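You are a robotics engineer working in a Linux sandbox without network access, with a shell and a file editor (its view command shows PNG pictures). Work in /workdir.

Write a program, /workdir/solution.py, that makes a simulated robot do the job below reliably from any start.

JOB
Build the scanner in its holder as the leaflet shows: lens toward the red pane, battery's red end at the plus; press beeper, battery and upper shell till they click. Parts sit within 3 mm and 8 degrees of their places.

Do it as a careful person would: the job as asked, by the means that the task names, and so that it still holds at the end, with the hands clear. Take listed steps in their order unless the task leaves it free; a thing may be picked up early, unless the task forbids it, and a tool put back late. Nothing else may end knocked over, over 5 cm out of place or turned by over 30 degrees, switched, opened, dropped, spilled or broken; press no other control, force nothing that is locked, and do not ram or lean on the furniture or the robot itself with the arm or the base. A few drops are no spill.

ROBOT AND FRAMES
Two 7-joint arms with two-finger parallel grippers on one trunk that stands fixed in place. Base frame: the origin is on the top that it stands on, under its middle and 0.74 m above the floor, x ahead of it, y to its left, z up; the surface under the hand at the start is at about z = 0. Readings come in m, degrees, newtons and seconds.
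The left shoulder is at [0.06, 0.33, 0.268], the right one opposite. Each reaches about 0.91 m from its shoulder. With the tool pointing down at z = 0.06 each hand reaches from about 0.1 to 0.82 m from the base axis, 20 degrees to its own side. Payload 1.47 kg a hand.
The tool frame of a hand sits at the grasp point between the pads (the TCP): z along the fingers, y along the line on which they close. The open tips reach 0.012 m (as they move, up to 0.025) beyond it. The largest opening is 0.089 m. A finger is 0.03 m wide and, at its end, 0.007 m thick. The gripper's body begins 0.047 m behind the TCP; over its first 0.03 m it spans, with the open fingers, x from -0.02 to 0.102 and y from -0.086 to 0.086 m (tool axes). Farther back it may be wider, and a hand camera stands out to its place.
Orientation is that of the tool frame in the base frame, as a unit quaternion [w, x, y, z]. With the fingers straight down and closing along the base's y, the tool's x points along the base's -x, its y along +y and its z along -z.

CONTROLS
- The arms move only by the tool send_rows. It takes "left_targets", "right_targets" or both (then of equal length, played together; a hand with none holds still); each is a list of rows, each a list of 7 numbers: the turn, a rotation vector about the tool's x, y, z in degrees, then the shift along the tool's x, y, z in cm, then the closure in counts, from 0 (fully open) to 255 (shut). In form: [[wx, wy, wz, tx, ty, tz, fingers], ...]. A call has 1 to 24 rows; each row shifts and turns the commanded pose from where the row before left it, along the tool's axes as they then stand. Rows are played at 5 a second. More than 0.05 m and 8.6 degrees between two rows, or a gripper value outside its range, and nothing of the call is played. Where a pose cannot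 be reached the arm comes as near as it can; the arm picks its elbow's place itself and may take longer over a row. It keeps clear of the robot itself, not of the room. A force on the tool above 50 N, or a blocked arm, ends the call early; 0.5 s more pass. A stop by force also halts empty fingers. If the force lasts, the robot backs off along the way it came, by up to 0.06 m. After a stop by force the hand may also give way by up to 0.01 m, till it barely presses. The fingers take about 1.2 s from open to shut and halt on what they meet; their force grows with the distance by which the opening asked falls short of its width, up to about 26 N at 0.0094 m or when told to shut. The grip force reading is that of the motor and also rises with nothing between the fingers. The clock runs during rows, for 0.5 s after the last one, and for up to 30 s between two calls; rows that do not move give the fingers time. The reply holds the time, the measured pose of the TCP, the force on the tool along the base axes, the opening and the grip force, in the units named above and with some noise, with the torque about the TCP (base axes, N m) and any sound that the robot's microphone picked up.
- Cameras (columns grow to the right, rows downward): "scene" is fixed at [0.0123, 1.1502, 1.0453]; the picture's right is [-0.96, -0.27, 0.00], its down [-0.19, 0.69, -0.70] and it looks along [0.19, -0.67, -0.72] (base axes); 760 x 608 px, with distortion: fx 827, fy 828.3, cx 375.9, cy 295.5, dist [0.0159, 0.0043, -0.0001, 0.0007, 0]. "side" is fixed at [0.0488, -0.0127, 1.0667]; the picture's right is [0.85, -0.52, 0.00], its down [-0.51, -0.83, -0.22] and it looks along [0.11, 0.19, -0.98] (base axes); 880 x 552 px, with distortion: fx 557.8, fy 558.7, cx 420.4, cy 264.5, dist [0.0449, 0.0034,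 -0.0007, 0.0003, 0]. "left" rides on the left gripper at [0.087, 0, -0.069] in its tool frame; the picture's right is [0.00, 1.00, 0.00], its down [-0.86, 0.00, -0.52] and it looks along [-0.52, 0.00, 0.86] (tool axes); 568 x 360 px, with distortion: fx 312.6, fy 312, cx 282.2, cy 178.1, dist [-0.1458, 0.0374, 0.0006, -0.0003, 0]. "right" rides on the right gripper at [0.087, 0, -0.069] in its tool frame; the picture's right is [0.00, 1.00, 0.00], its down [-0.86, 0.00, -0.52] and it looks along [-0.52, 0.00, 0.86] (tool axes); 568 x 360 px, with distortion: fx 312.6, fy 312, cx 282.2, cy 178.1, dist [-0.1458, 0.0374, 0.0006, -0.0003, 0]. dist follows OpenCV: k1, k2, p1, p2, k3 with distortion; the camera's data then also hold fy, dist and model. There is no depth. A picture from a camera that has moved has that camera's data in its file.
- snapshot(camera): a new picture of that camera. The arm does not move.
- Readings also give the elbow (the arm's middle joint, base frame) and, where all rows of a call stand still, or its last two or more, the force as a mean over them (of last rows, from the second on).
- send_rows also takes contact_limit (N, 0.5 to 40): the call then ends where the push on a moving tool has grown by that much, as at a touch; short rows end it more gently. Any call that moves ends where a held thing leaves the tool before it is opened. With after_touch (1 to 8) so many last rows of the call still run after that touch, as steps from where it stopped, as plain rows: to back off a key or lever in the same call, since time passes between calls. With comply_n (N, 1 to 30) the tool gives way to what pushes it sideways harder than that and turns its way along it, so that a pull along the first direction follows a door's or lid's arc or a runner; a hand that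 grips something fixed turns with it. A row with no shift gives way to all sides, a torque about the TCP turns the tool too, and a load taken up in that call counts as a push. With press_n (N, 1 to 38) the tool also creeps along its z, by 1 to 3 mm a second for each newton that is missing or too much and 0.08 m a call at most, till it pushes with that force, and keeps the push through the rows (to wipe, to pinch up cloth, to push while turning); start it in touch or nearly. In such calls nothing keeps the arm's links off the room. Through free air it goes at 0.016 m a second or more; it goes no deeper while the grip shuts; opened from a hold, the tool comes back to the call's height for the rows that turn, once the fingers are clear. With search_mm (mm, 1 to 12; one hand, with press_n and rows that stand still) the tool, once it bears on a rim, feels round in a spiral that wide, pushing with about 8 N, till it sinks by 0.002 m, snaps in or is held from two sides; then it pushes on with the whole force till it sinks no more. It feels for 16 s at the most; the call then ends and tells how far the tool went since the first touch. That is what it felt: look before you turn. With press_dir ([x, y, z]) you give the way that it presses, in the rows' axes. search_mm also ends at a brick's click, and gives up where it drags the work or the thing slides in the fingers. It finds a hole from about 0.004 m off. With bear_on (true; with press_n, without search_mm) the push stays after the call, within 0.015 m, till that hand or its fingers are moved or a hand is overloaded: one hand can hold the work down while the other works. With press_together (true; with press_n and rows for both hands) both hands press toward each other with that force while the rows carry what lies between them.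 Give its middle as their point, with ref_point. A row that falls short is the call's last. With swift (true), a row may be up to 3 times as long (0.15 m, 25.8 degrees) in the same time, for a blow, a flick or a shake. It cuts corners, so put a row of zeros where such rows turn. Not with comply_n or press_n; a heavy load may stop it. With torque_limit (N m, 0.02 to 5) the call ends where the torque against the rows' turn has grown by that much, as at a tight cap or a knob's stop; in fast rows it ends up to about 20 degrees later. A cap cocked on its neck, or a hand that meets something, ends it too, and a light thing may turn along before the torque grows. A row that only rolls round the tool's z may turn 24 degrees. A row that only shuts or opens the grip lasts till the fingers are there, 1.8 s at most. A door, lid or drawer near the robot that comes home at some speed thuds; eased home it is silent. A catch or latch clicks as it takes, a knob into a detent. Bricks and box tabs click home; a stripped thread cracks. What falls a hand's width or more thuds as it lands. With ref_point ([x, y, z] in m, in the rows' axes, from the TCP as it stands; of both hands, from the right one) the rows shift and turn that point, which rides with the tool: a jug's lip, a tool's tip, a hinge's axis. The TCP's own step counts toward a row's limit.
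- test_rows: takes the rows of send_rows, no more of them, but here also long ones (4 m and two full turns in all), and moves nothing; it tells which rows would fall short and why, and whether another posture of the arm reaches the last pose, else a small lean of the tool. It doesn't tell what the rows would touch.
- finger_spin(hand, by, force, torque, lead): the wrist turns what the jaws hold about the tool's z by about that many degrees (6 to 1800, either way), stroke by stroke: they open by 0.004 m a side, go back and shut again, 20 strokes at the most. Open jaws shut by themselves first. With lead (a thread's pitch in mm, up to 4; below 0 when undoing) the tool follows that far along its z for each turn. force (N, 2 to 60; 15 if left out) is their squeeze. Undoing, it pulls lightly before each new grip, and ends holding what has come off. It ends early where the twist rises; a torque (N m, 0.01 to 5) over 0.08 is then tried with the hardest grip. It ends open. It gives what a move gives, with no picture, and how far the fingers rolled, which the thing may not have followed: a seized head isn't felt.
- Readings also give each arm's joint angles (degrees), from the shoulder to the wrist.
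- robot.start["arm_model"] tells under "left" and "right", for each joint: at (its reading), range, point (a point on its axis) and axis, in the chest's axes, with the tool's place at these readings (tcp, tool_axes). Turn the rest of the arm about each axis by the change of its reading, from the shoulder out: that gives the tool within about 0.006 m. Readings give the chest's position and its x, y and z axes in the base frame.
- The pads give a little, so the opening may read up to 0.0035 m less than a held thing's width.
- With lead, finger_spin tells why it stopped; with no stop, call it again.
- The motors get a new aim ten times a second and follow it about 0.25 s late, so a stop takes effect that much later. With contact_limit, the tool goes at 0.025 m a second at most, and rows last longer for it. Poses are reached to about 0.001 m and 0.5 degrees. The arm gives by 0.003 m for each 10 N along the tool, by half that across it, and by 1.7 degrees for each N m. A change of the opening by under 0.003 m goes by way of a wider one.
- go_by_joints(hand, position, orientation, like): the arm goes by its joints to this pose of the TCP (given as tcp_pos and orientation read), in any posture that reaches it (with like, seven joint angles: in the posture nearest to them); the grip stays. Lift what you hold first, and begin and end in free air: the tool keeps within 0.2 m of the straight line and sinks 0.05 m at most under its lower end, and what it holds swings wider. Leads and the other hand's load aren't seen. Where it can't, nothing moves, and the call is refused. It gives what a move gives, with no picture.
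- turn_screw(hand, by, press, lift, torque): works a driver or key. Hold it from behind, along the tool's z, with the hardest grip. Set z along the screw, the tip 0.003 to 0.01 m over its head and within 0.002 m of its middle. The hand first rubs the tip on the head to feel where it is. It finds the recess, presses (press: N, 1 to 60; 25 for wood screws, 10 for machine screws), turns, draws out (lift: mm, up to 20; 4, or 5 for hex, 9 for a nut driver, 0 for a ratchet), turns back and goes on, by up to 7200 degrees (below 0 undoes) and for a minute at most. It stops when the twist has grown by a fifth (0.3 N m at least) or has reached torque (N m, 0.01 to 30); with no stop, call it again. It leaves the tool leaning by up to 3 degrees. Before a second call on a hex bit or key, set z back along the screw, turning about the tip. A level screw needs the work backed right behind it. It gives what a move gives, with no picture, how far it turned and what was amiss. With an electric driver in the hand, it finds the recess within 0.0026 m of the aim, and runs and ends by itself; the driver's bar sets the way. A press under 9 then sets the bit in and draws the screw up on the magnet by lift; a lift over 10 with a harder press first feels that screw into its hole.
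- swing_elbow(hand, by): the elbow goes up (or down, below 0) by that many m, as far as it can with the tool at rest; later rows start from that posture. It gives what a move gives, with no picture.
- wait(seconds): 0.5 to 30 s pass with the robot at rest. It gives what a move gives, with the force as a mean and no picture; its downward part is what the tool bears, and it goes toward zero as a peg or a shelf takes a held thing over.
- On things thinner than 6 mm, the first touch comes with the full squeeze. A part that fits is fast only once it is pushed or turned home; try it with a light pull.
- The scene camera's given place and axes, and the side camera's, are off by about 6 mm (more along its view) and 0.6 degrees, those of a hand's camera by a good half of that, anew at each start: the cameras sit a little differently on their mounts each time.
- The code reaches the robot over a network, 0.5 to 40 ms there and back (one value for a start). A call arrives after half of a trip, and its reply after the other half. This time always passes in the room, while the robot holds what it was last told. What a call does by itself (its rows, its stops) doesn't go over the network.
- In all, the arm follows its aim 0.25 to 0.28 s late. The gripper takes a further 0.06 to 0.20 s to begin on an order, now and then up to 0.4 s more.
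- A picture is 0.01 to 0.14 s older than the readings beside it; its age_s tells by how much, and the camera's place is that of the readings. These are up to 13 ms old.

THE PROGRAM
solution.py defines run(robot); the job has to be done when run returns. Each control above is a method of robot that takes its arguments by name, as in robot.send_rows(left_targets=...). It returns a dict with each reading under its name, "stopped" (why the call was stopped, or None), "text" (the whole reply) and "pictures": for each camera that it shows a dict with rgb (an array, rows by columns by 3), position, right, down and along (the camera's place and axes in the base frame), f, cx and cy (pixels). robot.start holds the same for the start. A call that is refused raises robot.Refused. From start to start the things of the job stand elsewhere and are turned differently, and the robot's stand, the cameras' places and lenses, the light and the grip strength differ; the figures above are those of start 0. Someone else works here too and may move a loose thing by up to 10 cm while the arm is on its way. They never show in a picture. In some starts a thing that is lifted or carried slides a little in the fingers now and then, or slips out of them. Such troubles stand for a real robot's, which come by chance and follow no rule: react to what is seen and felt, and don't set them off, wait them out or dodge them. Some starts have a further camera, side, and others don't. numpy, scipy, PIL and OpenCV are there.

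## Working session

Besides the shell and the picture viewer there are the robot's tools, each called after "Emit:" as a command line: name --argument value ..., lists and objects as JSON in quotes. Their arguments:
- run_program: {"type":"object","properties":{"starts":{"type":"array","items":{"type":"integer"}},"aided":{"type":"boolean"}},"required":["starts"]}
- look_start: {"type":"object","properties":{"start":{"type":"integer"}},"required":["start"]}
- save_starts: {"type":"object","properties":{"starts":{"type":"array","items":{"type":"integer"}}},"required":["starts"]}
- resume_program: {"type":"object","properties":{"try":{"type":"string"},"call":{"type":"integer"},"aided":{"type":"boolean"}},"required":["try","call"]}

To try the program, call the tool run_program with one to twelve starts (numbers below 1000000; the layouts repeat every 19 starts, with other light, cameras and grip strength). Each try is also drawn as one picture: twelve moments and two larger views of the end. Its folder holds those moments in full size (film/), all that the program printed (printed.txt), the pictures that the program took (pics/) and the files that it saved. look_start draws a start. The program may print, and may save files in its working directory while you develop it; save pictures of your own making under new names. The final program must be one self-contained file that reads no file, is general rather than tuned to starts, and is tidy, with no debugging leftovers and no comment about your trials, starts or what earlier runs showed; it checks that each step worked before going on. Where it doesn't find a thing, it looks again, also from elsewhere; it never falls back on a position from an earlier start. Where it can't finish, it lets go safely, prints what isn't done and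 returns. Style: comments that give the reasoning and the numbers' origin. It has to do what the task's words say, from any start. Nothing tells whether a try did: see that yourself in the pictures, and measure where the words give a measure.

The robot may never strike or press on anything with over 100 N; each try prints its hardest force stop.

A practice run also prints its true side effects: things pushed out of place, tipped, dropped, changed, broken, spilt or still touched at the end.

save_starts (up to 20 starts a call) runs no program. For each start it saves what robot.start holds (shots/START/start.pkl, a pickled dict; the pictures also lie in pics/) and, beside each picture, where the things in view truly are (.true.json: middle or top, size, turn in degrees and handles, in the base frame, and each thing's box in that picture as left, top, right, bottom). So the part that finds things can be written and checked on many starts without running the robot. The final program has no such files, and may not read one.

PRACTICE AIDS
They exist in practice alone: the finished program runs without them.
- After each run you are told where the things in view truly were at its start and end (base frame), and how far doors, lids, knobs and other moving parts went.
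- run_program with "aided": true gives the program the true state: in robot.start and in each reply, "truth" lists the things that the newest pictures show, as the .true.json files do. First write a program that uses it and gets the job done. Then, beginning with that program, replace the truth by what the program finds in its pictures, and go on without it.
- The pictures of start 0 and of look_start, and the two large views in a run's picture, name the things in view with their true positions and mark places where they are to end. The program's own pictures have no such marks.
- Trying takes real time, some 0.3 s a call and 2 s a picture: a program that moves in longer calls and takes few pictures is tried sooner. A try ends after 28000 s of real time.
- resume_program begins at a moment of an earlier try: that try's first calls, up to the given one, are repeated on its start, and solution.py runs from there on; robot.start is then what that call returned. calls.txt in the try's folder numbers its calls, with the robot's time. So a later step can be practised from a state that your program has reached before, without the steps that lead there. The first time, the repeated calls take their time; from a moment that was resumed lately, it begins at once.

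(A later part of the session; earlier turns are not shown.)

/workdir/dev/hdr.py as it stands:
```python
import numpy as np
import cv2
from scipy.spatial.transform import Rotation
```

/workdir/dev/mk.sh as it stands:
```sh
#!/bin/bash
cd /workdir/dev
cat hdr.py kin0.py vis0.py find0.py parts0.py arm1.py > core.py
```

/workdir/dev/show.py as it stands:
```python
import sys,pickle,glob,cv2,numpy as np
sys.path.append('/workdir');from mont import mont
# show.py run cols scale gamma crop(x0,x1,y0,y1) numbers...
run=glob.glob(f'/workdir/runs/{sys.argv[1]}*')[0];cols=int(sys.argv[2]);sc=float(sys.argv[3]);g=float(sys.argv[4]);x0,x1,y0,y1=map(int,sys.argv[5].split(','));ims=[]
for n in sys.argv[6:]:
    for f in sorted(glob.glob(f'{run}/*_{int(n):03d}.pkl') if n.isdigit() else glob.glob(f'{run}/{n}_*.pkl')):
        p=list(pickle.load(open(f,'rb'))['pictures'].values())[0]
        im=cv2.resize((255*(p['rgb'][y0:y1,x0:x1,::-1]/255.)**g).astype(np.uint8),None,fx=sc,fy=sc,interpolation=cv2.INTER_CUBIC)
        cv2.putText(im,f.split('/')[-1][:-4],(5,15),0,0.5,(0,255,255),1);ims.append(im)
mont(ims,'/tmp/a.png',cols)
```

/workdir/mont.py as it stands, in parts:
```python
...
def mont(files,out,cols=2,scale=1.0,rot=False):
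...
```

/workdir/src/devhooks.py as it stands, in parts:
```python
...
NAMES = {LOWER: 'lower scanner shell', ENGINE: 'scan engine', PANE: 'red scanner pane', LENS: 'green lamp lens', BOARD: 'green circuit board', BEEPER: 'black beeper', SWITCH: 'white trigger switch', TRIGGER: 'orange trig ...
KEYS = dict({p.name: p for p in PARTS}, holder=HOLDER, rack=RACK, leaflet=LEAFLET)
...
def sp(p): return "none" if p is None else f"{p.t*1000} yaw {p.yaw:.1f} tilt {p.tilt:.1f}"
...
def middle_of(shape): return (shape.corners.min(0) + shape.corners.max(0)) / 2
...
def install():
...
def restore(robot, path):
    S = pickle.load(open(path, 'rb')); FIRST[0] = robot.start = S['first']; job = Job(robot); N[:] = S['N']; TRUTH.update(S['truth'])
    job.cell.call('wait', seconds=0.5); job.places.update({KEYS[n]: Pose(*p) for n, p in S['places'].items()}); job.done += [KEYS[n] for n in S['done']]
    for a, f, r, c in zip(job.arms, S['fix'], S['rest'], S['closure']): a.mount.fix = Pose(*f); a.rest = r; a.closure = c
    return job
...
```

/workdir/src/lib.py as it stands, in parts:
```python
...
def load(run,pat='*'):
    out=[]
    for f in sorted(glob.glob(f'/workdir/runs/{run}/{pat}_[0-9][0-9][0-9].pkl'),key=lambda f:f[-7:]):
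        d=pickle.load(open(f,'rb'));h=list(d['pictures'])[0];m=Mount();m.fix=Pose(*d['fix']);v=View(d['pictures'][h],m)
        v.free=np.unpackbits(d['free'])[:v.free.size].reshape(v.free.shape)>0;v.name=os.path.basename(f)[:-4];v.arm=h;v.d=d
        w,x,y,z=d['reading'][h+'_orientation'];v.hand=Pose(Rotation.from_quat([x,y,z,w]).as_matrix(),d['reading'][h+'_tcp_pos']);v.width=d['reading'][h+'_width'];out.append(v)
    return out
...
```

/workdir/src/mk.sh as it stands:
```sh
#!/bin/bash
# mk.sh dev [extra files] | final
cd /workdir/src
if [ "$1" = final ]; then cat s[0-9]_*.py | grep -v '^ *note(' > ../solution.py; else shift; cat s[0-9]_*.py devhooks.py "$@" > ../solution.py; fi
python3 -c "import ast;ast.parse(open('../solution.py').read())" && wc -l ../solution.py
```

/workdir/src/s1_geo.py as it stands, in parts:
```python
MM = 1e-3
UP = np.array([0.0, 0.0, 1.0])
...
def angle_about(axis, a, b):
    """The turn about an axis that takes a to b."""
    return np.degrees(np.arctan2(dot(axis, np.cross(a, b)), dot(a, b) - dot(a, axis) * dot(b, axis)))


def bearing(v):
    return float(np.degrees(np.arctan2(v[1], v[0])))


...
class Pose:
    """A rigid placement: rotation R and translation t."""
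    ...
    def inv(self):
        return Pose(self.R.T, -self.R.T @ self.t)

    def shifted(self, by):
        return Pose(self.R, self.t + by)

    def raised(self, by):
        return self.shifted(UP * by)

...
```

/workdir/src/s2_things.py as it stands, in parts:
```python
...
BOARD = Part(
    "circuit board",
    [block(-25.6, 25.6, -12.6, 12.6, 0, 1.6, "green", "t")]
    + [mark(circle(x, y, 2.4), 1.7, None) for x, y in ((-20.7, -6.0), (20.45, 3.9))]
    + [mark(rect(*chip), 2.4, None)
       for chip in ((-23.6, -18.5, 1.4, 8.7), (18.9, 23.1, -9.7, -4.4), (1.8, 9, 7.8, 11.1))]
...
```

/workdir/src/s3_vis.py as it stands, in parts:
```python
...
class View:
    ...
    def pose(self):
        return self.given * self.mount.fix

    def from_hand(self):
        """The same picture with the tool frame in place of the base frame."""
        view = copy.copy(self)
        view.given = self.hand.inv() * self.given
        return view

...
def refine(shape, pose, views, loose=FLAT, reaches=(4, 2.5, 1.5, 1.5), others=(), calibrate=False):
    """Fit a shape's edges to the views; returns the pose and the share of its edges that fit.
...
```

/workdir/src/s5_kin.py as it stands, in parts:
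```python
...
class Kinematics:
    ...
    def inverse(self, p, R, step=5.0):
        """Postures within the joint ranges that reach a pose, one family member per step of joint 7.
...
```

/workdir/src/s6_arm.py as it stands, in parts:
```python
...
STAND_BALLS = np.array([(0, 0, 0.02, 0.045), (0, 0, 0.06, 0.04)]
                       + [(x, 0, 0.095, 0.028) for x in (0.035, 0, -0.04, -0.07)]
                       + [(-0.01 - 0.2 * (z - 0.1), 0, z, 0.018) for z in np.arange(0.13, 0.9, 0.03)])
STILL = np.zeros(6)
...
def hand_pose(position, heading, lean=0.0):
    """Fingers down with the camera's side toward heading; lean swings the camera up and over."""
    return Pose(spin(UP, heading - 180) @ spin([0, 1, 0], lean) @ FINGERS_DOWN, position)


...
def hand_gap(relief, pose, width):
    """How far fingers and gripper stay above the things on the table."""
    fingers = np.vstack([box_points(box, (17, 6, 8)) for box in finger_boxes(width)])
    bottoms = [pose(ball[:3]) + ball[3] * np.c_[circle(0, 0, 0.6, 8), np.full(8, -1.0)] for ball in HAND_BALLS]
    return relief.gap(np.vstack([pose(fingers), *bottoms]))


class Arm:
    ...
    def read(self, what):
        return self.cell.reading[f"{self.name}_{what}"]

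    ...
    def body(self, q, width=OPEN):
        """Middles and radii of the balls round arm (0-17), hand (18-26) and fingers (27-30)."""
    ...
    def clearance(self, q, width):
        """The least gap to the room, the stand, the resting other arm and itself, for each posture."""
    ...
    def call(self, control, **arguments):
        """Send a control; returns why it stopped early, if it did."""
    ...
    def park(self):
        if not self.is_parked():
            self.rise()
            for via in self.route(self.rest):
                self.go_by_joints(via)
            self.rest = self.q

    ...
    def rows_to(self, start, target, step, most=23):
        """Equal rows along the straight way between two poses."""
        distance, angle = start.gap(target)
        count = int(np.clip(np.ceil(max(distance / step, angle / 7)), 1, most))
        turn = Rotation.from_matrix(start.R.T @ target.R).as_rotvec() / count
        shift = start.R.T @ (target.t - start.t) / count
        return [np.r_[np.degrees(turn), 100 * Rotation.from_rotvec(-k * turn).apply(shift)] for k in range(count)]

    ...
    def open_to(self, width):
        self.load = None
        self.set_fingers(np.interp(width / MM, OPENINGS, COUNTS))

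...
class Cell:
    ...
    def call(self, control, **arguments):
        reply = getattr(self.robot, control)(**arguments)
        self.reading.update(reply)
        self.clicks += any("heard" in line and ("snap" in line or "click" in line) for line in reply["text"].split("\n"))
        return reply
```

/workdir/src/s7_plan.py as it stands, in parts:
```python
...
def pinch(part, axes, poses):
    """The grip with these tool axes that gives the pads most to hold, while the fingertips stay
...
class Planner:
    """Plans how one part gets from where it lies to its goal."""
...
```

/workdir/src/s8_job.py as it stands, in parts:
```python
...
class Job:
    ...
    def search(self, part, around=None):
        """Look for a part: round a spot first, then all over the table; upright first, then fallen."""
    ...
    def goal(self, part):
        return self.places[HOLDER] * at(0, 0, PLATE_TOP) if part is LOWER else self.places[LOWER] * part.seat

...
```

```bash
cd /workdir; grep -H "^search\|first touch\|^in \|^again" runs/0{06,07,08,09,10,11}*/printed.txt | grep -v "in hand" | cut -c6-250 | head -80
```

```text
006_start4/printed.txt:in True [0.41 0.71 0.28] [0.2, 0.9, 0.6] 0.0362
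006_start4/printed.txt:in True [0.76 0.29 0.74] [-1.0, 0.4, 1.0] 0.0221
006_start4/printed.txt:in False [-0.49 -1.09 -3.81] [-0.1, 0.2, -0.6] 0.0223
006_start4/printed.txt:in False [ 0.33  0.32 -5.21] [-0.8, 0.1, -1.0] 0.0219
006_start4/printed.txt:in False [-0.21  1.09 -4.6 ] [-0.2, 0.0, -0.2] 0.0222
007_start4/printed.txt:in True [ 0.71 -0.11  1.05] [-0.3, 1.5, 0.5] 0.021
007_start4/printed.txt:again False [ 1.21 -0.11  0.75] [-2.1, 3.5, 15.5] 0.021
007_start4/printed.txt:in True [1.44 0.29 9.27] [-0.4, 0.2, -0.6] 0.0298
007_start4/printed.txt:again True [0.14 0.89 0.37] [0.7, 2.2, 1.2] 0.0298
007_start4/printed.txt:in True [ 0.47 -0.35 -0.29] [1.1, 0.5, 0.7] 0.0139
007_start4/printed.txt:in True [0.47 0.04 0.38] [-0.3, 0.0, 0.5] 0.0141
011_start6/printed.txt:in True [-0.2  -0.47  1.08] [-0.2, 0.5, 0.7] 0.0361
011_start6/printed.txt:again True [-0.1  -0.37  1.08] [-0.2, 0.3, 1.6] 0.0361
011_start6/printed.txt:in True [ 0.56  0.38 -0.54] [0.4, 0.0, 1.2] 0.0206
011_start6/printed.txt:in True [-0.16 -0.8   1.08] [0.6, 0.2, 1.6] 0.0301
011_start6/printed.txt:again True [-0.16 -0.5   1.08] [-1.9, 0.7, 1.0] 0.0301
011_start6/printed.txt:in True [ 1.1  -0.3  -0.45] [0.0, -0.3, 1.7] 0.014
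011_start6/printed.txt:in False [ 0.39  0.85 -0.96] [-0.6, -2.1, 4.9] 0.014
011_start6/printed.txt:in False [-0.07 -0.5  -1.09] [-1.3, -2.3, 5.5] 0.0109
011_start6/printed.txt:in False [-0.39  0.06 -1.17] [-1.8, -0.3, 5.4] 0.009
011_start6/printed.txt:in True [ 0.52 -1.24 11.17] [0.4, 0.4, 0.9] 0.0219
011_start6/printed.txt:again True [ 1.72 -0.74 11.07] [-0.2, 0.3, 0.9] 0.0219
011_start6/printed.txt:   call 233 send_rows stopped in row 2 (left hand): it sank and bears again, or is held from two sides; the commanded pose is now th ['the left tool went since the first touch: [-0.0029, 0.0018, -0.0119]']
011_start6/printed.txt:search [-1.28  0.86 -1.03] clock: 292.9
011_start6/printed.txt:in True [-0.22  0.53  4.89] [-0.5, -0.1, -0.4] 0.0179
011_start6/printed.txt:again True [-0.02  0.53  3.89] [-0.8, -0.4, 0.7] 0.0179
011_start9/printed.txt:in True [0.49 0.04 0.86] [-0.5, 0.0, 0.4] 0.036
011_start9/printed.txt:in True [-0.44  0.65  0.12] [0.1, -0.6, 1.1] 0.0213
```

```bash
cd /workdir; grep -v "pic " runs/011_start9/printed.txt | cut -c1-230 | sed -n 1,90p | grep -v "^first\|^second\|^down\|^off\|^shell"; grep -v "pic " runs/011_start6/printed.txt | cut -c1-230 | sed -n '/battery/,$p' | head -40
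```

```text
holder [308.46 -54.83   0.  ] yaw -90.2 tilt 0.0 0.9633936263566997
calibrated right [305.93 -49.59   0.2 ] yaw -89.9 tilt 0.0 0.92 mount [-1.55  3.46 -0.65] [-0.01 -0.01 -0.3 ]
    [0.01 0.04 0.01]
    [-0.04 -0.06 -0.25]
    [-0.01  0.    0.07]
    [-0.02 -0.03 -0.14]
    [-0.19  0.05  0.41]
calibrated left [306.07 -49.83  -0.58] yaw -90.7 tilt 0.0 0.91 mount [-1.87 -0.3   3.14] [-0.23 -0.6   0.23]
    [ 0.07 -0.09 -0.05]
    [-0.23  0.34 -0.2 ]
    [-0.05 -0.01  0.2 ]
    [ 0.23 -0.06 -0.15]
    [-0.1  -0.03 -0.17]
===== lower shell call 38 clock 49.5
left 0.2 [ 48.84 -18.66   0.29 154.27   0.14  44.39  80.  ] [ 65.1    5.6   -4.07 128.5    0.55  45.92  60.  ]
width 0.036 28.0 [-0.4, -0.6, 0.1]
in hand [ 0.52 -0.22 -0.2 ] yaw -0.5 tilt 0.3 0.81 0.036
in hand [ 0.52 -0.23 -0.17] yaw -0.5 tilt 0.3 0.84 0.036
aligned [-0.01  0.24 14.36]
   call 57 send_rows stopped in row 13 (left hand): the force on the tool changed by as much as was asked; the commanded pose now l []
in True [0.49 0.04 0.86] [-0.5, 0.0, 0.4] 0.036
opened 0.0403 [-0.9, 0.0, 0.7]
placed [306.4 -50.1  12.3] yaw -90.8 tilt 0.0 0.8112780322212919
TRUE {'name': 'lower scanner shell', 'centre': [0.306, -0.05, 0.023], 'size': [0.104, 0.175, 0.022], 'yaw': -90.0, 'tilt': 0, 'foot_top_z': [0.012, 0.034]} want [306.4 -50.1  12.3] yaw -90.8 tilt 0.0
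===== scan engine call 61 clock 74.4
right 0.5 [  8.51 -20.47  -6.06 155.68  -3.01  44.72 -20.  ] [  63.21    1.28  -18.67  133.89    0.57   44.89 -120.  ]
width 0.0213 28.0 [0.6, -0.2, 0.1]
in hand [-0.47  1.53  0.2 ] yaw 0.6 tilt 2.1 0.84 0.0213
in hand [-0.28  0.31  1.17] yaw 0.2 tilt 1.7 0.91 0.0213
aligned [-0.24  0.15 15.22]
   call 83 send_rows stopped in row 13 (right hand): the force on the tool changed by as much as was asked; the commanded pose now  []
in True [-0.44  0.65  0.12] [0.1, -0.6, 1.1] 0.0213
opened 0.0239 [0.0, 0.7, 0.3]
seated [-0.94 -1.08  2.51] yaw 1.2 tilt 0.6 0.86
TRUE {'name': 'scan engine', 'centre': [0.367, -0.025, 0.028], 'size': [0.021, 0.022, 0.022], 'yaw': -105.0, 'tilt': 0, 'foot_top_z': [0.017, 0.039]} want [366.96 -25.7   16.67] yaw -105.2 tilt 0.0
===== red pane call 87 clock 103.6
Traceback (most recent call last):
  File "solution.py", line 933, in run
    for part in todo: job.fit(part)
                      ~~~~~~~^^^^^^
  File "solution.py", line 871, in fit
    cost,arm,h,pose,q1,q2=self.choose(part,pose,goal);print(arm.name,round(cost,1),q1,q2)
                          ~~~~~~~~~~~^^^^^^^^^^^^^^^^
  File "solution.py", line 864, in choose
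    if not options: raise Failed('no grasp')
                    ^^^^^^^^^^^^^^^^^^^^^^^^
<run_path>.Failed: no grasp
===== battery call 237 clock 295.4
right 0.7 [102.22  -1.52 -46.35 136.58  -1.57  44.47  60.  ] [68.51 30.15  1.23 93.15 -0.74 56.7  70.  ]
first [295.47  16.22   7.13] yaw -92.7 tilt 0.0 0.79 truth [295.  16.   8.] yaw -93.0 tilt 0.0
second [295.5   16.01   7.61] yaw -92.7 tilt 0.0 0.74
down False [-0.6  -0.41  0.76]
width 0.0179 27.5 [0.1, -0.2, -0.4]
off [-1.33 -0.   -0.55]
in hand [ 0.7  -0.57  0.67] yaw 0.5 tilt 0.7 0.62 0.0179
in hand [0.3  1.91 3.17] yaw -0.1 tilt 1.9 0.64 0.0179
shell [306.56 250.49  13.23] yaw -90.3 tilt 0.0 0.6
aligned [-0.02  0.23 14.89]
   call 254 send_rows stopped in row 10 (right hand): the force on the tool changed by as much as was asked; the commanded pose now  []
in True [-0.22  0.53  4.89] [-0.5, -0.1, -0.4] 0.0179
   call 255 send_rows stopped in row 11 (right hand): the force on the tool changed by as much as was asked; the commanded pose now  []
again True [-0.02  0.53  3.89] [-0.8, -0.4, 0.7] 0.0179
opened 0.0224 [0.3, -0.5, 0.2]
seated [-1.06  1.71  6.38] yaw 0.2 tilt 1.5 0.84
TRUE {'name': 'blue battery', 'centre': [0.269, 0.231, 0.033], 'size': [0.018, 0.065, 0.018], 'yaw': -90.0, 'tilt': 9, 'foot_top_z': [0.023, 0.044]} want [269.24 230.66  19.83] yaw -90.3 tilt 0.0
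   call 262 send_rows stopped in row 10 (right hand): the force on the tool changed by as much as was asked; the commanded pose now  []
press 4 True [ 0.56 -0.26  3.67] [0.3, -0.4, -0.3]
   call 263 send_rows stopped in row 15 (right hand): the force on the tool changed by as much as was asked; the commanded pose now  ['heard: snap']
press 15 True [ 0.66  0.94 -0.43] [0.2, -0.1, 1.5]
press 25 False [ 0.36  1.64 -0.63] [-0.6, -3.4, 17.4]
TRUE {'name': 'blue battery', 'centre': [0.269, 0.23, 0.029], 'size': [0.018, 0.065, 0.018], 'yaw': -90.0, 'tilt': 19, 'foot_top_z': [0.017, 0.041]}
===== contact plate call 267 clock 337.4
Traceback (most recent call last):
  File "solution.py", line 933, in run
    for part in todo: job.fit(part)
                      ~~~~~~~^^^^^^
  File "solution.py", line 871, in fit
    cost,arm,h,pose,q1,q2=self.choose(part,pose,goal);print(arm.name,round(cost,1),q1,q2)
                          ~~~~~~~~~~~^^^^^^^^^^^^^^^^
  File "solution.py", line 864, in choose
    if not options: raise Failed('no grasp')
                    ^^^^^^^^^^^^^^^^^^^^^^^^
<run_path>.Failed: no grasp
```

```bash
cd /workdir/src; cat > t8.py <<'EOF'
from lib import *
import lib
# in-hand slide scan on (baseline, hover) pairs
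def scan(part, base, view, others=()):
    out=[]
    for dz in np.arange(-4,13,2):
        p,s=refine(part, base.shifted((0,0,dz*MM)), [view], (0.3,0.3,1.5,1e-3,2,1e-3),(2.5,1.5,1.5),others)
        out.append((s,(p.t-base.t)*1000,angle_about(np.eye(3)[1], base.R[:, 2], p.R[:, 2])))
    return out
for run in sys.argv[1:]:
    V=load(run)
    for a,b in zip(V,V[1:]):
        if a.d['caller']=='pick' and a.d['load'] and b.d['load']:
            name,R,t=a.d['load'];part=KEYS[name];held=Pose(R,t).inv()
            base,s0=refine(part, held, [a.from_hand()], (3,3,3,3,3,3),(3,2,1.5))
            o=scan(part,base,b.from_hand())
            T=b.d['truth'].get(NAMES[part]);tr=(b.hand.inv()(T['centre'])-held(middle_of(part)))*1000 if T else None
            print(run[-7:],f"{name:14} base {s0:.2f} true {tr}",' '.join(f"{s:.2f}@{d[2]:.1f}" for s,d,r in o))
EOF
python3 t8.py 020_start19 020_start20 020_start29
```

```text
start19 lower shell    base 0.84 true [0.95 0.1  0.3 ] 0.36@-3.7 0.44@-1.5 0.82@-0.3 0.46@2.2 0.39@3.8 0.41@6.1 0.38@7.3 0.39@10.0 0.36@11.9
start19 scan engine    base 0.83 true [0.05 0.32 0.55] 0.29@-3.7 0.79@0.2 0.83@-0.0 0.83@0.1 0.41@3.8 0.40@4.5 0.31@6.3 0.32@10.2 0.30@11.3
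start19 red pane       base 0.69 true [-0.52  0.18  0.1 ] 0.45@-4.0 0.86@-1.0 0.80@0.0 0.60@2.2 0.58@3.9 0.48@4.5 0.43@8.7 0.44@9.3 0.41@11.9
start19 lamp lens      base 0.71 true [-1.03 -0.1   0.4 ] 0.43@-4.2 0.71@-0.9 0.76@-0.7 0.34@1.9 0.36@3.3 0.22@6.5 0.24@7.3 0.25@10.5 0.24@11.2
start19 circuit board  base 0.81 true [-1.16 -0.56  3.6 ] 0.31@-4.8 0.32@-1.0 0.63@1.7 0.81@2.2 0.82@2.3 0.37@5.2 0.35@8.5 0.42@10.3 0.43@10.9
start20 lower shell    base 0.81 true [-0.52 -0.69 -0.32] 0.40@-3.0 0.76@-0.9 0.83@-0.0 0.83@0.0 0.68@2.0 0.49@6.5 0.44@7.4 0.45@10.9 0.52@12.5
start20 scan engine    base 0.90 true [-0.3  -0.03 -0.15] 0.40@-4.1 0.88@-0.2 0.88@-0.1 0.84@0.1 0.56@1.8 0.41@5.0 0.39@5.4 0.26@9.0 0.27@11.3
start20 red pane       base 0.80 true [-0.61  0.15 -0.2 ] 0.35@-3.4 0.33@-1.4 0.67@0.6 0.75@0.9 0.57@3.3 0.41@4.9 0.28@6.9 0.36@11.7 0.35@11.9
start20 lamp lens      base 0.79 true [-0.98  0.79 -0.69] 0.46@-3.7 0.45@-2.6 0.69@0.1 0.69@0.3 0.30@4.4 0.29@4.9 0.21@9.0 0.21@9.7 0.16@12.6
start20 circuit board  base 0.86 true [-0.36  0.24  3.59] 0.32@-4.1 0.33@-2.2 0.43@1.1 0.71@3.0 0.70@3.1 0.40@5.6 0.31@7.6 0.33@10.0 0.36@11.8
start29 lower shell    base 0.81 true [-0.28  0.05 -0.23] 0.36@-3.3 0.77@-0.2 0.82@-0.0 0.56@0.4 0.33@3.7 0.33@5.9 0.35@7.4 0.42@10.0 0.35@11.9
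start29 scan engine    base 0.86 true [-0.05 -0.19 -0.25] 0.26@-4.1 0.34@-1.8 0.77@0.7 0.81@0.5 0.47@4.5 0.46@4.7 0.32@7.9 0.34@8.3 0.24@12.0
start29 red pane       base 0.70 true [-1.63 -0.16  0.09] 0.37@-4.6 0.60@-0.9 0.73@-0.8 0.40@2.2 0.30@3.3 0.25@6.7 0.24@7.9 0.22@10.8 0.26@12.4
start29 lamp lens      base 0.65 true [-0.76 -0.02 -0.8 ] 0.39@-3.9 0.79@-1.2 0.80@-1.0 0.36@2.0 0.42@3.1 0.26@5.5 0.24@7.6 0.27@10.4 0.26@11.1
```

```bash
cd /workdir; grep -h -A14 "^aligned" runs/00{8,9}*/printed.txt runs/010*/printed.txt | grep -v "pic " | cut -c1-200 | grep -v "stopped in row" | head -70
```

```text
(no output)
```

```bash
cd /workdir; python3 dev/show.py 020_start19 2 3 0.7 170,400,110,330 38 39; cp /tmp/a.png /tmp/b.png; ls runs/020_start20/*board*; python3 dev/show.py 020_start20 2 3 0.7 170,400,110,330 39 40; python3 -c "
import cv2,numpy as np
cv2.imwrite('/tmp/a.png',np.vstack([cv2.imread('/tmp/b.png'),cv2.imread('/tmp/a.png')]))"
```

```text
runs/020_start20/circuitboard_040.pkl
runs/020_start20/circuitboard_041.pkl
runs/020_start20/circuitboard_042.pkl
runs/020_start20/circuitboard_043.pkl
```

View /tmp/a.png

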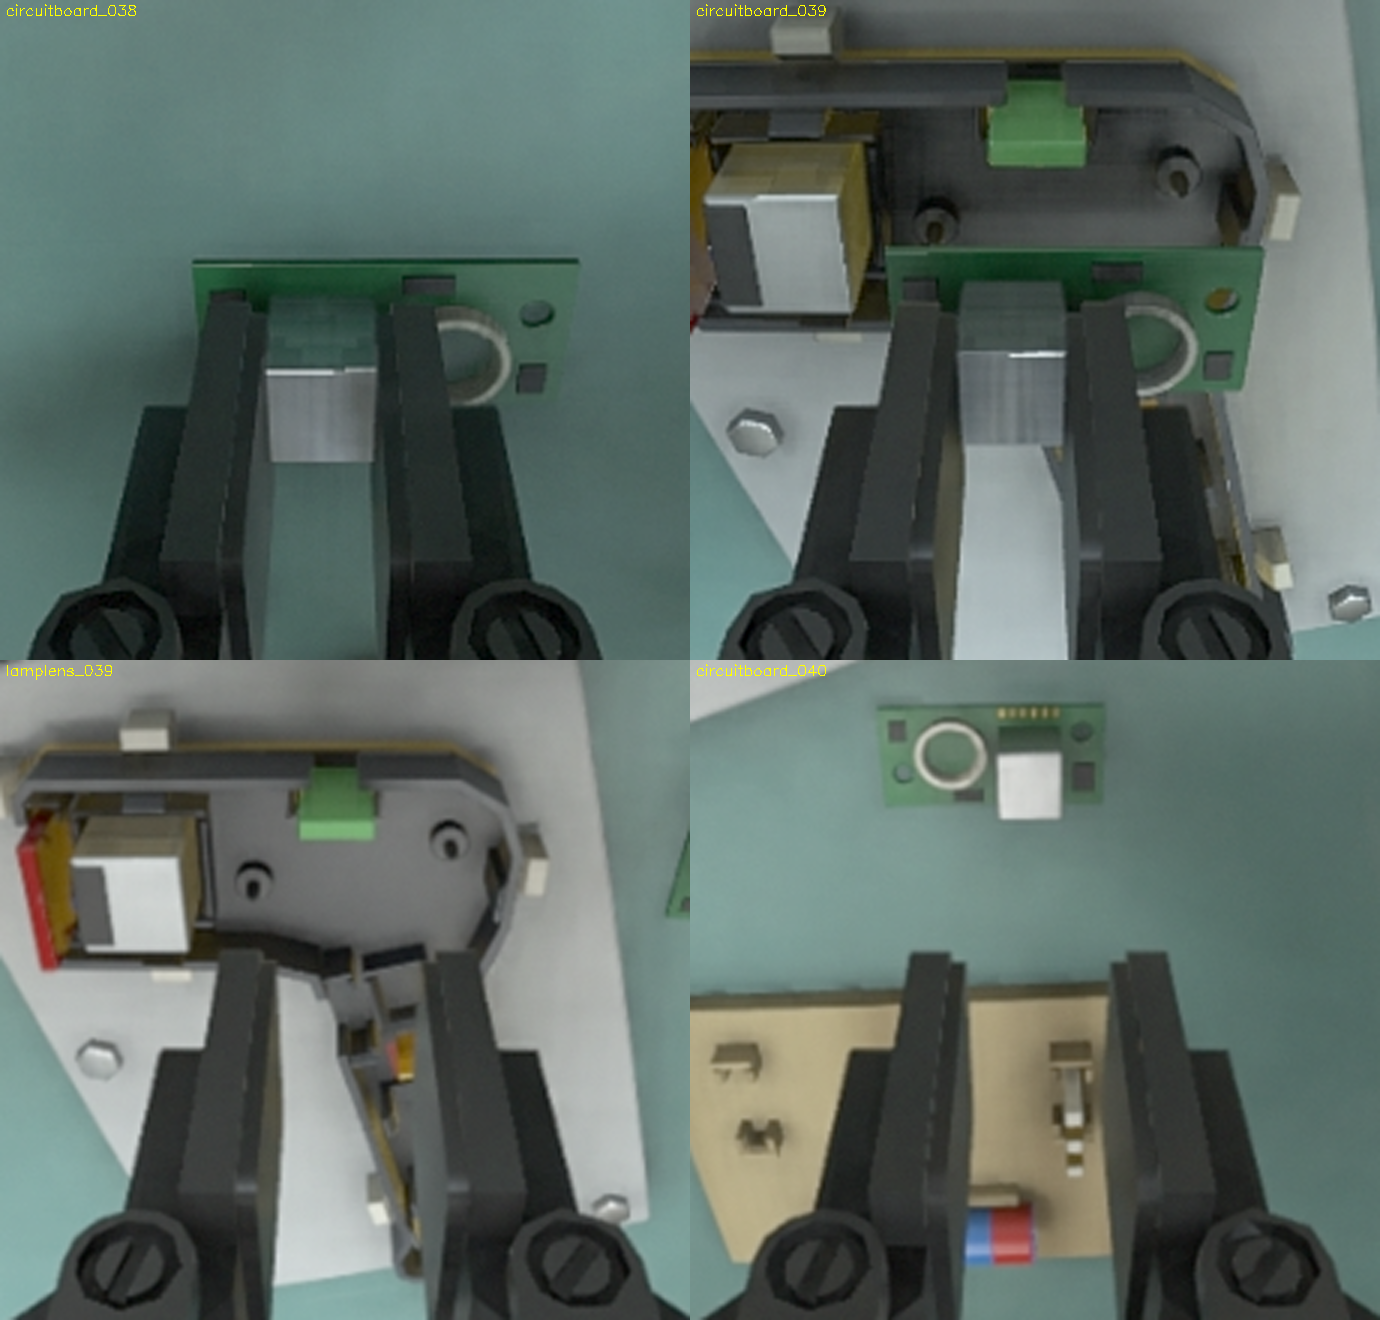

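```bash
cd /workdir; grep -ln test_rows runs/*/calls.txt; grep -h -i "short\|reach" runs/00[2-9]*/printed.txt runs/010*/printed.txt | cut -c1-330 | awk '!s[substr($0,1,30)]++' | head -14; grep -n "test_rows" dev/*.py | cut -c1-300 | head
```

```text
runs/008_start4/calls.txt
runs/009_start4/calls.txt
L toward right base z0.125 from 90 (row k at r=0.3-k cm) left hand would fall short: row 11, 12, 13, 14, 15, 16, 17, 18, 19, 20, 21, 22, 23, 24 (row 11: the arm would meet the other arm; short by 0.008 m and 0.0 degrees; no clear posture reaches the last pose from here) ['stopped', 'text', 'left hand would fall short', 'truth', 
L toward right base z0.04 from 90 (row k at r=0.3-k cm) left hand would fall short: row 1, 2, 3, 4, 5, 12, 13, 14, 15, 16, 17, 18, 19, 20, 21, 22, 23, 24 (row 1: the arm would meet the robot's body; short by 0.03 m and 10.0 degrees; no clear posture reaches the last pose from here) ['stopped', 'text', 'left hand would fall short
L toward stand x=24-k left hand would fall short: row 18, 19, 20, 21, 22, 23, 24 (row 18: the arm would meet the robot's body; short by 0.009 m and 0.0 degrees; no clear posture reaches the last pose from here) ['stopped', 'text', 'left hand would fall short', 'truth', 'pictures']
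R own base r=30-k right hand would fall short: row 14, 15, 16, 17, 18, 19, 20, 21, 22, 23, 24 (row 14: joint 2, 4 at its end (1 is at the shoulder); short by 0.012 m and 0.0 degrees; no clear posture reaches the last pose from here) ['stopped', 'text', 'right hand would fall short', 'truth', 'pictures']
R toward stand x=24-k right hand would fall short: row 18, 19, 20, 21, 22, 23, 24 (row 18: the arm would meet the robot's body; short by 0.01 m and 0.0 degrees; no clear posture reaches the last pose from here) ['stopped', 'text', 'right hand would fall short', 'truth', 'pictures']
every row is in reach
right hand would fall short: row 1 (row 1: the arm would meet the robot's body; short by 0.205 m and 50.0 degrees; another posture of the arm reaches the last pose)
left hand would fall short: row 1 (row 1: the arm would meet the other arm; short by 0.045 m and 5.0 degrees; no clear posture reaches the last pose from here; it does with the tool turned by [-15.0, 0.0, 3.0] degrees about the base axes)
dev/e5.py:7:    try: r=arm.cell.robot.test_rows(**{arm.name+'_targets':[[float(x) for x in r] for r in rows]})
dev/e6.py:17:        t=robot.test_rows(**{arm.name+'_targets':[[float(x) for x in row]]})['text'];out.append((arm.name,g.R,g.t,kind,hd,lean,t))
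```

```bash
cd /workdir; sed -n '/circuit board call/,$p' runs/020_start29/printed.txt | cut -c1-260 | head -20; tail -8 runs/020_start29/calls.txt | cut -c1-400; ls runs/020_start29/*.pk
```

```text
===== circuit board call 129 clock 173.7 cpu 17
   relay right 1.7 [  42.92 -237.59   33.85] yaw -73.5 tilt 145.0 -> 0.3 [170. -90.   0.] yaw -120.0 tilt 0.0
      pic 37 call 134
      track 0.27/0.85 [  53.42 -248.86   -0.  ] yaw 16.5 tilt 0.0 | 0.27/0.85 [  53.42 -248.85   -0.  ] yaw 16.5 tilt 0.0
   confirm 0.85 <err [-0.58  0.14 -0.5 ] yaw -0.5 tilt 0>
Trying again: the right arm was stopped on its way.
      call 137 send_rows stopped in row 1 (right hand): the arm was blocked (hand on the robot's body); the commanded pose is now the m ['stops so far: 1']
Traceback (most recent call last):
  File "solution.py", line 1579, in build_in
    self.fit(part)
    ~~~~~~~~^^^^^^
  File "solution.py", line 1556, in fit
    self.pick(pick)
    ~~~~~~~~~^^^^^^
  File "solution.py", line 1416, in pick
    arm.move((pose * grip.tool).raised(clear + 0.015), settle=3)
    ~~~~~~~~^^^^^^^^^^^^^^^^^^^^^^^^^^^^^^^^^^^^^^^^^^^^^^^^^^^^
  File "solution.py", line 1086, in move
    raise Failed(f"the {self.name} arm was stopped on its way")
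<run_path>.Failed: the right arm was stopped on its way
130 175.3 s send_rows
131 178.1 s go_by_joints
132 181.1 s go_by_joints
133 183.3 s go_by_joints
134 183.3 s snapshot
135 185.0 s send_rows
136 186.6 s send_rows
137 187.2 s send_rows
runs/020_start29/state109.pk
runs/020_start29/state129.pk
runs/020_start29/state45.pk
runs/020_start29/state66.pk
runs/020_start29/state88.pk
```

```bash
cd /workdir/src; cat > /tmp/x.py <<'EOF'
def run(robot):
    install();job=restore(robot,'/workdir/runs/020_start29/state129.pk')
    for a in job.arms: a.park()
    part=BOARD;pose=job.places[part];pl=Planner(job.cell,part,job.goal(part));print(sp(pose))
    flat=pose.R[:,0]
    for arm in job.arms:
        arm.open_to(.03)
        for heading in bearing(flat)+np.arange(0,360,90):
            for lean in (0,15,-15,30,-35,45,55):
                axes=pose.R.T@hand_pose((0,0,0),heading,lean).R
                g=pinch(part,axes,[pose,Pose()])
                if g is None: print(arm.name,round(heading),lean,'no pinch');continue
                hand=pose*g.tool
                q=arm.kin.inverse(hand.t,hand.R);q=q[(abs(q[:,2])<120)&(q[:,5]>10)]
                room=arm.clearance(q,g.width+.01).max() if len(q) else -1
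                rel=arm.pose.inv()*hand
                t=robot.test_rows(**{arm.name+'_targets':[[*map(float,Rotation.from_matrix(rel.R).as_rotvec(degrees=True)),*map(float,rel.t*100),arm.closure]]})['text']
                ok='every row' in t or 'another posture' in t
                if ok or room>-.01: print(arm.name,round(heading),lean,f'w {g.width*1000:.0f} room {room*1000:.0f} gap {hand_gap(pl.relief,hand,g.width+.01)*1000:.0f}','OK' if ok else t[t.find('row 1:'):][:150])
EOF
./mk.sh dev /tmp/x.py
```

```text
1673 ../solution.py
```

Emit:
resume_program --try "020_start29" --call 129 --aided true

```text
start 29: the program ran to its end; ended at 185 s after 61 calls; force stops 0; side effects: none; picture: runs/021_start29/film.png
truly, at the start (base frame, m): lower scanner shell middle [0.251, 0.294, 0.011], turned -95.0 degrees; red scanner pane middle [0.234, -0.173, 0.02], turned -73.0 degrees; green lamp lens middle [0.277, -0.16, 0.02], turned -73.0 degrees; charging contact plate middle [0.32, -0.147, 0.02], turned -73.0 degrees; scan engine middle [0.348, -0.069, 0.011], turned -176.0 degrees; green circuit board middle [0.054, -0.249, 0.009], turned 17.0 degrees; white trigger switch middle [0.403, -0.142, 0.011], turned 96.0 degrees; orange trigger middle [0.233, -0.064, 0.011], turned 44.0 degrees; black beeper middle [0.339, -0.331, 0.008], turned -127.0 degrees; blue battery middle [0.293, -0.211, 0.017], turned -73.0 degrees; upper scanner shell middle [0.283, 0.485, 0.009], turned -111.0 degrees; leaflet middle [0.535, 0.089, 0.133], turned -90.0 degrees; small parts rack middle [0.284, -0.184, 0.008], turned -73.0 degrees
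truly, at the end (base frame, m): lower scanner shell middle [0.255, 0.051, 0.023], turned -90.0 degrees; red scanner pane middle [0.32, 0.093, 0.029], turned 165.0 degrees; green lamp lens middle [0.323, 0.032, 0.029], turned 74.0 degrees; charging contact plate middle [0.32, -0.146, 0.02], turned -73.0 degrees; scan engine middle [0.316, 0.074, 0.028], turned -105.0 degrees; green circuit board middle [0.054, -0.249, 0.009], turned 17.0 degrees; white trigger switch middle [0.403, -0.142, 0.011], turned 96.0 degrees; orange trigger middle [0.233, -0.064, 0.011], turned 44.0 degrees; black beeper middle [0.339, -0.331, 0.008], turned -127.0 degrees; blue battery middle [0.292, -0.21, 0.017], turned -73.0 degrees; upper scanner shell middle [0.283, 0.485, 0.009], turned -111.0 degrees; small parts rack middle [0.284, -0.183, 0.008], turned -73.0 degrees
[  55.12 -248.26   -0.  ] yaw 16.5 tilt 0.0
left 107 -35 w 14 room -5 gap 4 row 1: joint 4, 7 at its end (1 is at the shoulder); short by 0.389 m and 33.0 degrees; no clear posture reaches the last pose from here; it does with
left 287 45 w 14 room -6 gap 5 row 1: the arm would meet the robot's body; short by 0.618 m and 92.0 degrees; no clear posture reaches the last pose from here; it does with the tool
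right 107 -35 w 14 room 9 gap 4 OK
right 287 45 w 14 room 8 gap 5 row 1: the arm would meet the robot's body; short by 0.276 m and 34.0 degrees; no clear posture reaches the last pose from here)
```

```bash
cd /workdir/src; cat > /tmp/x.py <<'EOF'
def run(robot):
    install();job=restore(robot,'/workdir/runs/020_start29/state129.pk');arm=job.arms[1]
    print(sp(arm.pose),arm.q,arm.width,arm.read('elbow'))
    def t(rows): return robot.test_rows(right_targets=[[*map(float,r),arm.closure] for r in rows])['text']
    target=arm.pose.raised(.034-arm.pose.t[2]);arm.closure=170
    print(t(arm.rows_to(arm.pose,target,.01)))
    arm.open_to(.03)
    print(t(arm.rows_to(arm.pose,target,.01)))
    for k in range(9):
        r=job.cell.call('send_rows',right_targets=[[*map(float,r),arm.closure] for r in arm.rows_to(arm.pose,arm.pose.raised(-.01),.01)+[STILL]])
        c,rad=arm.body(arm.q,arm.width);g=np.linalg.norm(c[6:,None]-STAND_BALLS[:,:3],axis=-1)-rad[6:,None]-STAND_BALLS[:,3];g2=np.linalg.norm(c[15:,None]-c[:8],axis=-1)-rad[15:,None]-rad[:8]
        print(sp(arm.pose),arm.q,arm.read('wrist_force'),r['stopped'],[l for l in r['text'].split('\n') if 'short' in l],'stand',round(g.min()*1000),np.unravel_index(g.argmin(),g.shape)[0]+6,'own',round(g2.min()*1000),int(np.unravel_index(g2.argmin(),g2.shape)[0])+15,int(np.unravel_index(g2.argmin(),g2.shape)[1]))
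        if r['stopped']: break
    robot.snapshot(camera='scene');robot.snapshot(camera='side');robot.snapshot(camera='right')
EOF
./mk.sh dev /tmp/x.py
```

```text
1668 ../solution.py
```

Emit:
resume_program --try "020_start29" --call 134 --aided true

```text
start 29: the program ran to its end; ended at 193 s after 16 calls; force stops 0; side effects: none; picture: runs/022_start29/film.png
truly, at the start (base frame, m): lower scanner shell middle [0.251, 0.294, 0.011], turned -95.0 degrees; red scanner pane middle [0.234, -0.173, 0.02], turned -73.0 degrees; green lamp lens middle [0.277, -0.16, 0.02], turned -73.0 degrees; charging contact plate middle [0.32, -0.147, 0.02], turned -73.0 degrees; scan engine middle [0.348, -0.069, 0.011], turned -176.0 degrees; green circuit board middle [0.054, -0.249, 0.009], turned 17.0 degrees; white trigger switch middle [0.403, -0.142, 0.011], turned 96.0 degrees; orange trigger middle [0.233, -0.064, 0.011], turned 44.0 degrees; black beeper middle [0.339, -0.331, 0.008], turned -127.0 degrees; blue battery middle [0.293, -0.211, 0.017], turned -73.0 degrees; upper scanner shell middle [0.283, 0.485, 0.009], turned -111.0 degrees; leaflet middle [0.535, 0.089, 0.133], turned -90.0 degrees; small parts rack middle [0.284, -0.184, 0.008], turned -73.0 degrees
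truly, at the end (base frame, m): lower scanner shell middle [0.255, 0.051, 0.023], turned -90.0 degrees; red scanner pane middle [0.32, 0.093, 0.029], turned 165.0 degrees; green lamp lens middle [0.323, 0.032, 0.029], turned 74.0 degrees; charging contact plate middle [0.32, -0.146, 0.02], turned -73.0 degrees; scan engine middle [0.316, 0.074, 0.028], turned -105.0 degrees; green circuit board middle [0.054, -0.249, 0.009], turned 17.0 degrees; white trigger switch middle [0.403, -0.142, 0.011], turned 96.0 degrees; orange trigger middle [0.233, -0.064, 0.011], turned 44.0 degrees; black beeper middle [0.339, -0.331, 0.008], turned -127.0 degrees; blue battery middle [0.292, -0.21, 0.017], turned -73.0 degrees; upper scanner shell middle [0.283, 0.485, 0.009], turned -111.0 degrees; small parts rack middle [0.284, -0.183, 0.008], turned -73.0 degrees
h the tool turned by [-3.0, 12.0, -9.0] degrees about the base axes)
right hand would fall short: row 3, 4, 5, 6, 7, 8, 9, 10 (row 3: the arm would meet the robot's body; short by 0.009 m and 0.0 degrees; another posture of the arm reaches the last pose)
[  43.2 -237.1  115.3] yaw -73.5 tilt 145.0 [104.8 -36.4  -1.  168.9  -1.8  82.6  -1.6] [0.3, 0.0, 0.6] None [] stand 51 17 own 24 30 2
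[  43.  -236.7  107. ] yaw -73.5 tilt 145.0 [104.7 -34.8  -0.9 169.5  -1.8  80.3  -1.6] [-1.1, -1.1, 0.5] None [] stand 50 17 own 24 30 2
[  43.  -236.7  107. ] yaw -73.5 tilt 145.0 [104.7 -34.9  -0.9 169.5  -1.8  80.3  -1.6] [-0.3, 0.5, -0.2] None ["right hand out of reach, approached as far as the arm can: row 1 (row 1: the arm would meet the robot's body; short by 0.01 m and 0.0 degrees)"] stand 50 17 own 24 30 2
[  43.  -236.7  107. ] yaw -73.5 tilt 145.0 [104.7 -34.9  -0.9 169.5  -1.8  80.3  -1.6] [0.2, -0.3, -0.1] None ["right hand out of reach, approached as far as the arm can: row 1 (row 1: the arm would meet the robot's body; short by 0.01 m and 0.0 degrees)"] stand 50 17 own 24 30 2
[  43.  -236.7  107. ] yaw -73.5 tilt 145.0 [104.7 -34.9  -0.9 169.5  -1.8  80.3  -1.6] [0.6, 0.4, 1.1] None ["right hand out of reach, approached as far as the arm can: row 1 (row 1: the arm would meet the robot's body; short by 0.01 m and 0.0 degrees)"] stand 50 17 own 24 30 2
[  43.  -236.7  107. ] yaw -73.5 tilt 145.0 [104.7 -34.9  -0.9 169.5  -1.8  80.3  -1.6] [0.6, -0.5, 0.7] None ["right hand out of reach, approached as far as the arm can: row 1 (row 1: the arm would meet the robot's body; short by 0.01 m and 0.0 degrees)"] stand 50 17 own 24 30 2
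[  43.  -236.7  107. ] yaw -73.5 tilt 145.0 [104.7 -34.9  -0.9 169.5  -1.8  80.3  -1.6] [-0.4, 0.3, -0.6] None ["right hand out of reach, approached as far as the arm can: row 1 (row 1: the arm would meet the robot's body; short by 0.01 m and 0.0 degrees)"] stand 50 17 own 24 30 2
[  43.  -236.7  107. ] yaw -73.5 tilt 145.0 [104.7 -34.9  -0.9 169.5  -1.8  80.3  -1.6] [0.1, -0.4, -0.1] None ["right hand out of reach, approached as far as the arm can: row 1 (row 1: the arm would meet the robot's body; short by 0.01 m and 0.0 degrees)"] stand 50 17 own 24 30 2
[  43.  -236.7  107. ] yaw -73.5 tilt 145.0 [104.7 -34.9  -0.9 169.5  -1.8  80.3  -1.6] [-0.8, -1.1, 0.2] None ["right hand out of reach, approached as far as the arm can: row 1 (row 1: the arm would meet the robot's body; short by 0.01 m and 0.0 degrees)"] stand 50 17 own 24 30 2
```

```bash
cd /workdir; head -3 runs/022_start29/printed.txt | cut -c1-400; ls runs/022_start29/pics | tail; python3 -c "
import cv2,glob,sys
sys.path.append('/workdir');from mont import mont
f=sorted(glob.glob('runs/022_start29/pics/*.png'))[-3:]
print(f);mont([cv2.imread(x) for x in f],'/tmp/a.png',2)"
```

```text
[  43.3 -237.8  125.4] yaw -73.5 tilt 145.0 [104.9 -38.3  -1.1 168.   -1.9  85.2  -1.5] 0.0889 [0.0971, -0.4649, 0.5328]
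right hand would fall short: row 4, 5, 6, 7, 8, 9, 10 (row 4: the arm would meet the robot's body; short by 0.008 m and 0.0 degrees; no clear posture reaches the last pose from here; it does with the tool turned by [-3.0, 12.0, -9.0] degrees about the base axes)
right hand would fall short: row 3, 4, 5, 6, 7, 8, 9, 10 (row 3: the arm would meet the robot's body; short by 0.009 m and 0.0 degrees; another posture of the arm reaches the last pose)
162_right.json
162_right.png
177_scene.json
177_scene.png
178_side.json
178_side.png
179_right.json
179_right.png
['runs/022_start29/pics/177_scene.png', 'runs/022_start29/pics/178_side.png', 'runs/022_start29/pics/179_right.png']
```

View /tmp/a.png

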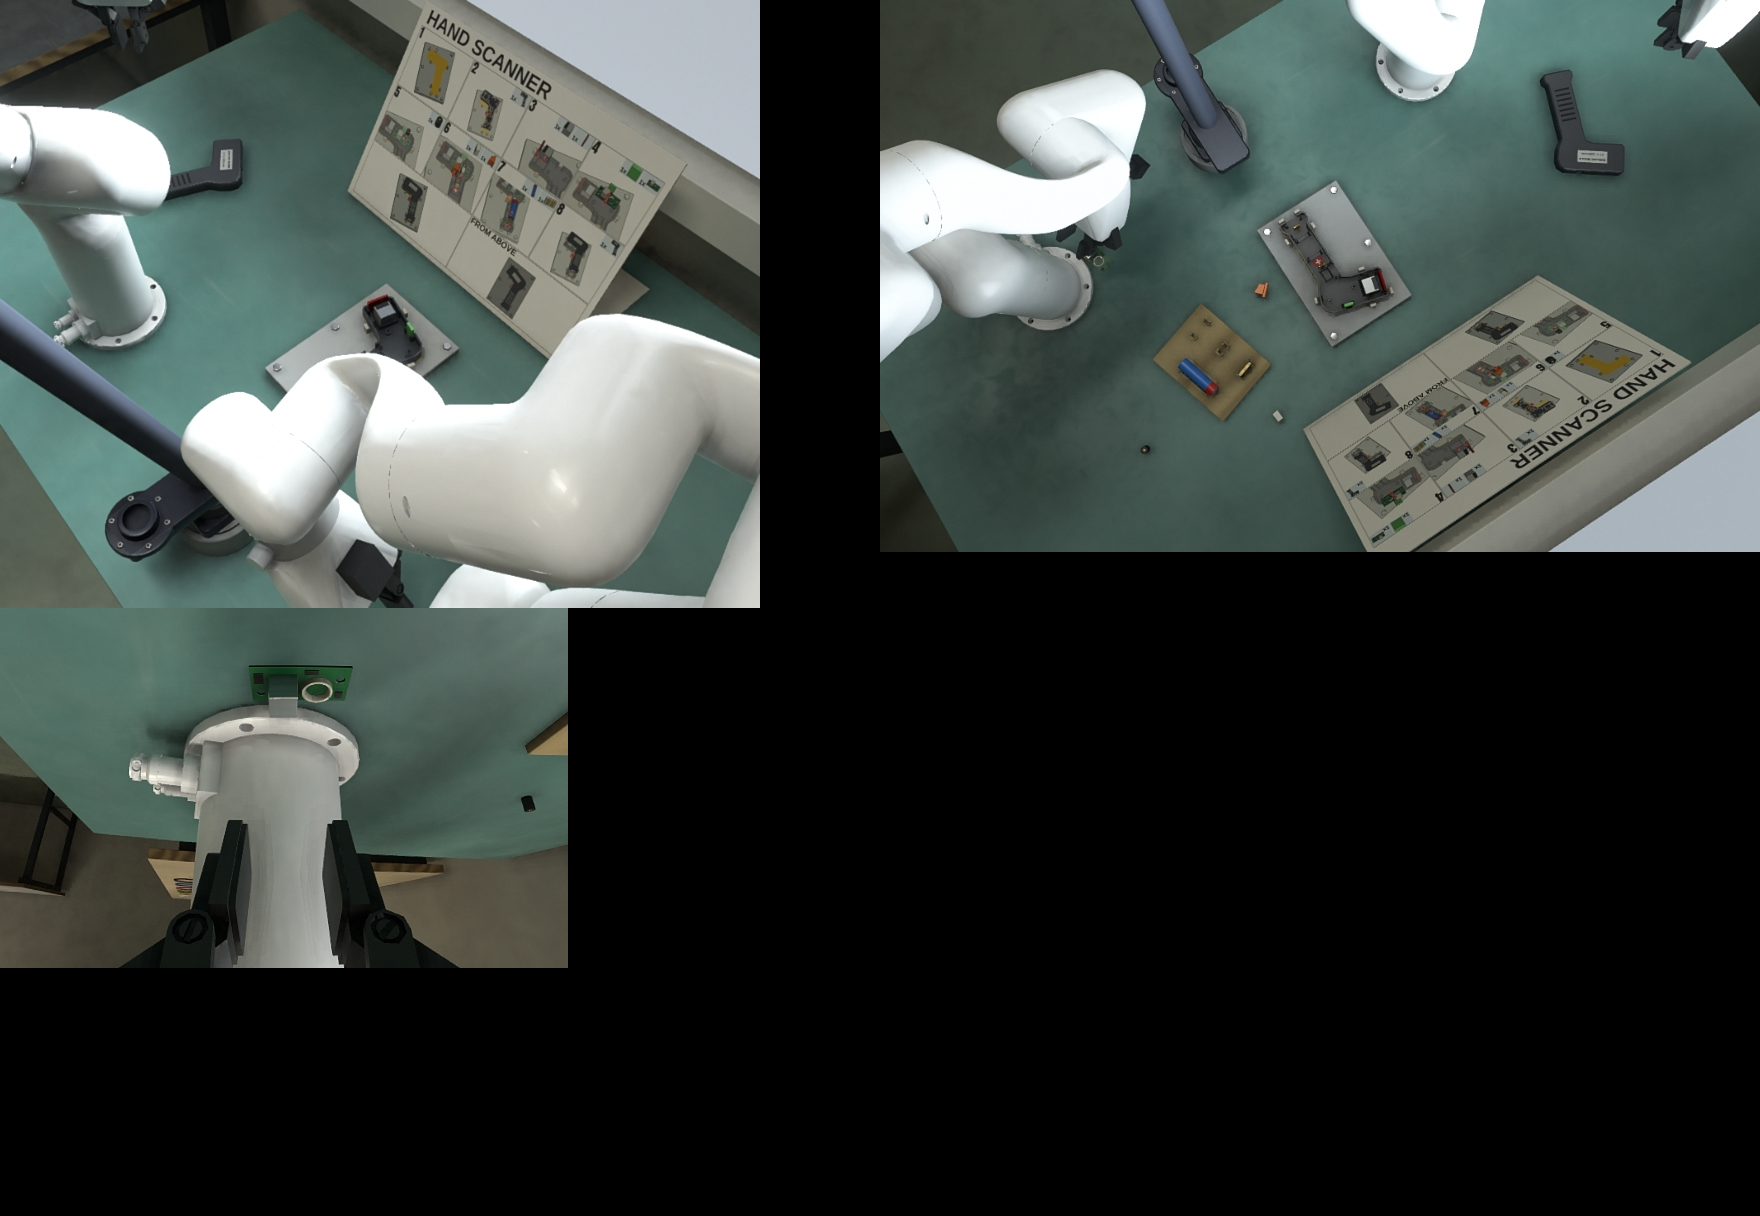

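```bash
cd /workdir/src; cat > /tmp/x.py <<'EOF'
import re
def run(robot):
    install();job=restore(robot,'/workdir/runs/020_start29/state129.pk');arm=job.arms[1]
    def row(a,b): rel=a.inv()*b; return [*map(float,Rotation.from_matrix(rel.R).as_rotvec(degrees=True)),*map(float,rel.t*100),arm.closure]
    arm.open_to(.026);col=np.r_[arm.kin.shoulder[:2],0]
    for az,lean in ((100,-35),(100,-20),(60,-35),(20,-35)):
        h=np.array([np.cos(np.radians(az)),np.sin(np.radians(az)),0]);out=[]
        for z in (.125,.105,.09,.075,.06,.045,.034,.022):
            P=[arm.pose,hand_pose(col+h*.13+UP*.125,az,lean)]+[hand_pose(col+h*(.13-k*.004)+UP*z,az,lean) for k in range(20)]
            t=robot.test_rows(right_targets=[row(a,b) for a,b in zip(P,P[1:])])['text']
            m=re.search(r'\(row (\d+): ([^;]*);',t)
            out.append(f"z{z*1000:.0f}: r{130-(int(m[1])-2)*4} {m[2][-12:]}" if m else f"z{z*1000:.0f} free")
        print(az,lean,' | '.join(out))
EOF
./mk.sh dev /tmp/x.py
```

```text
1667 ../solution.py
```

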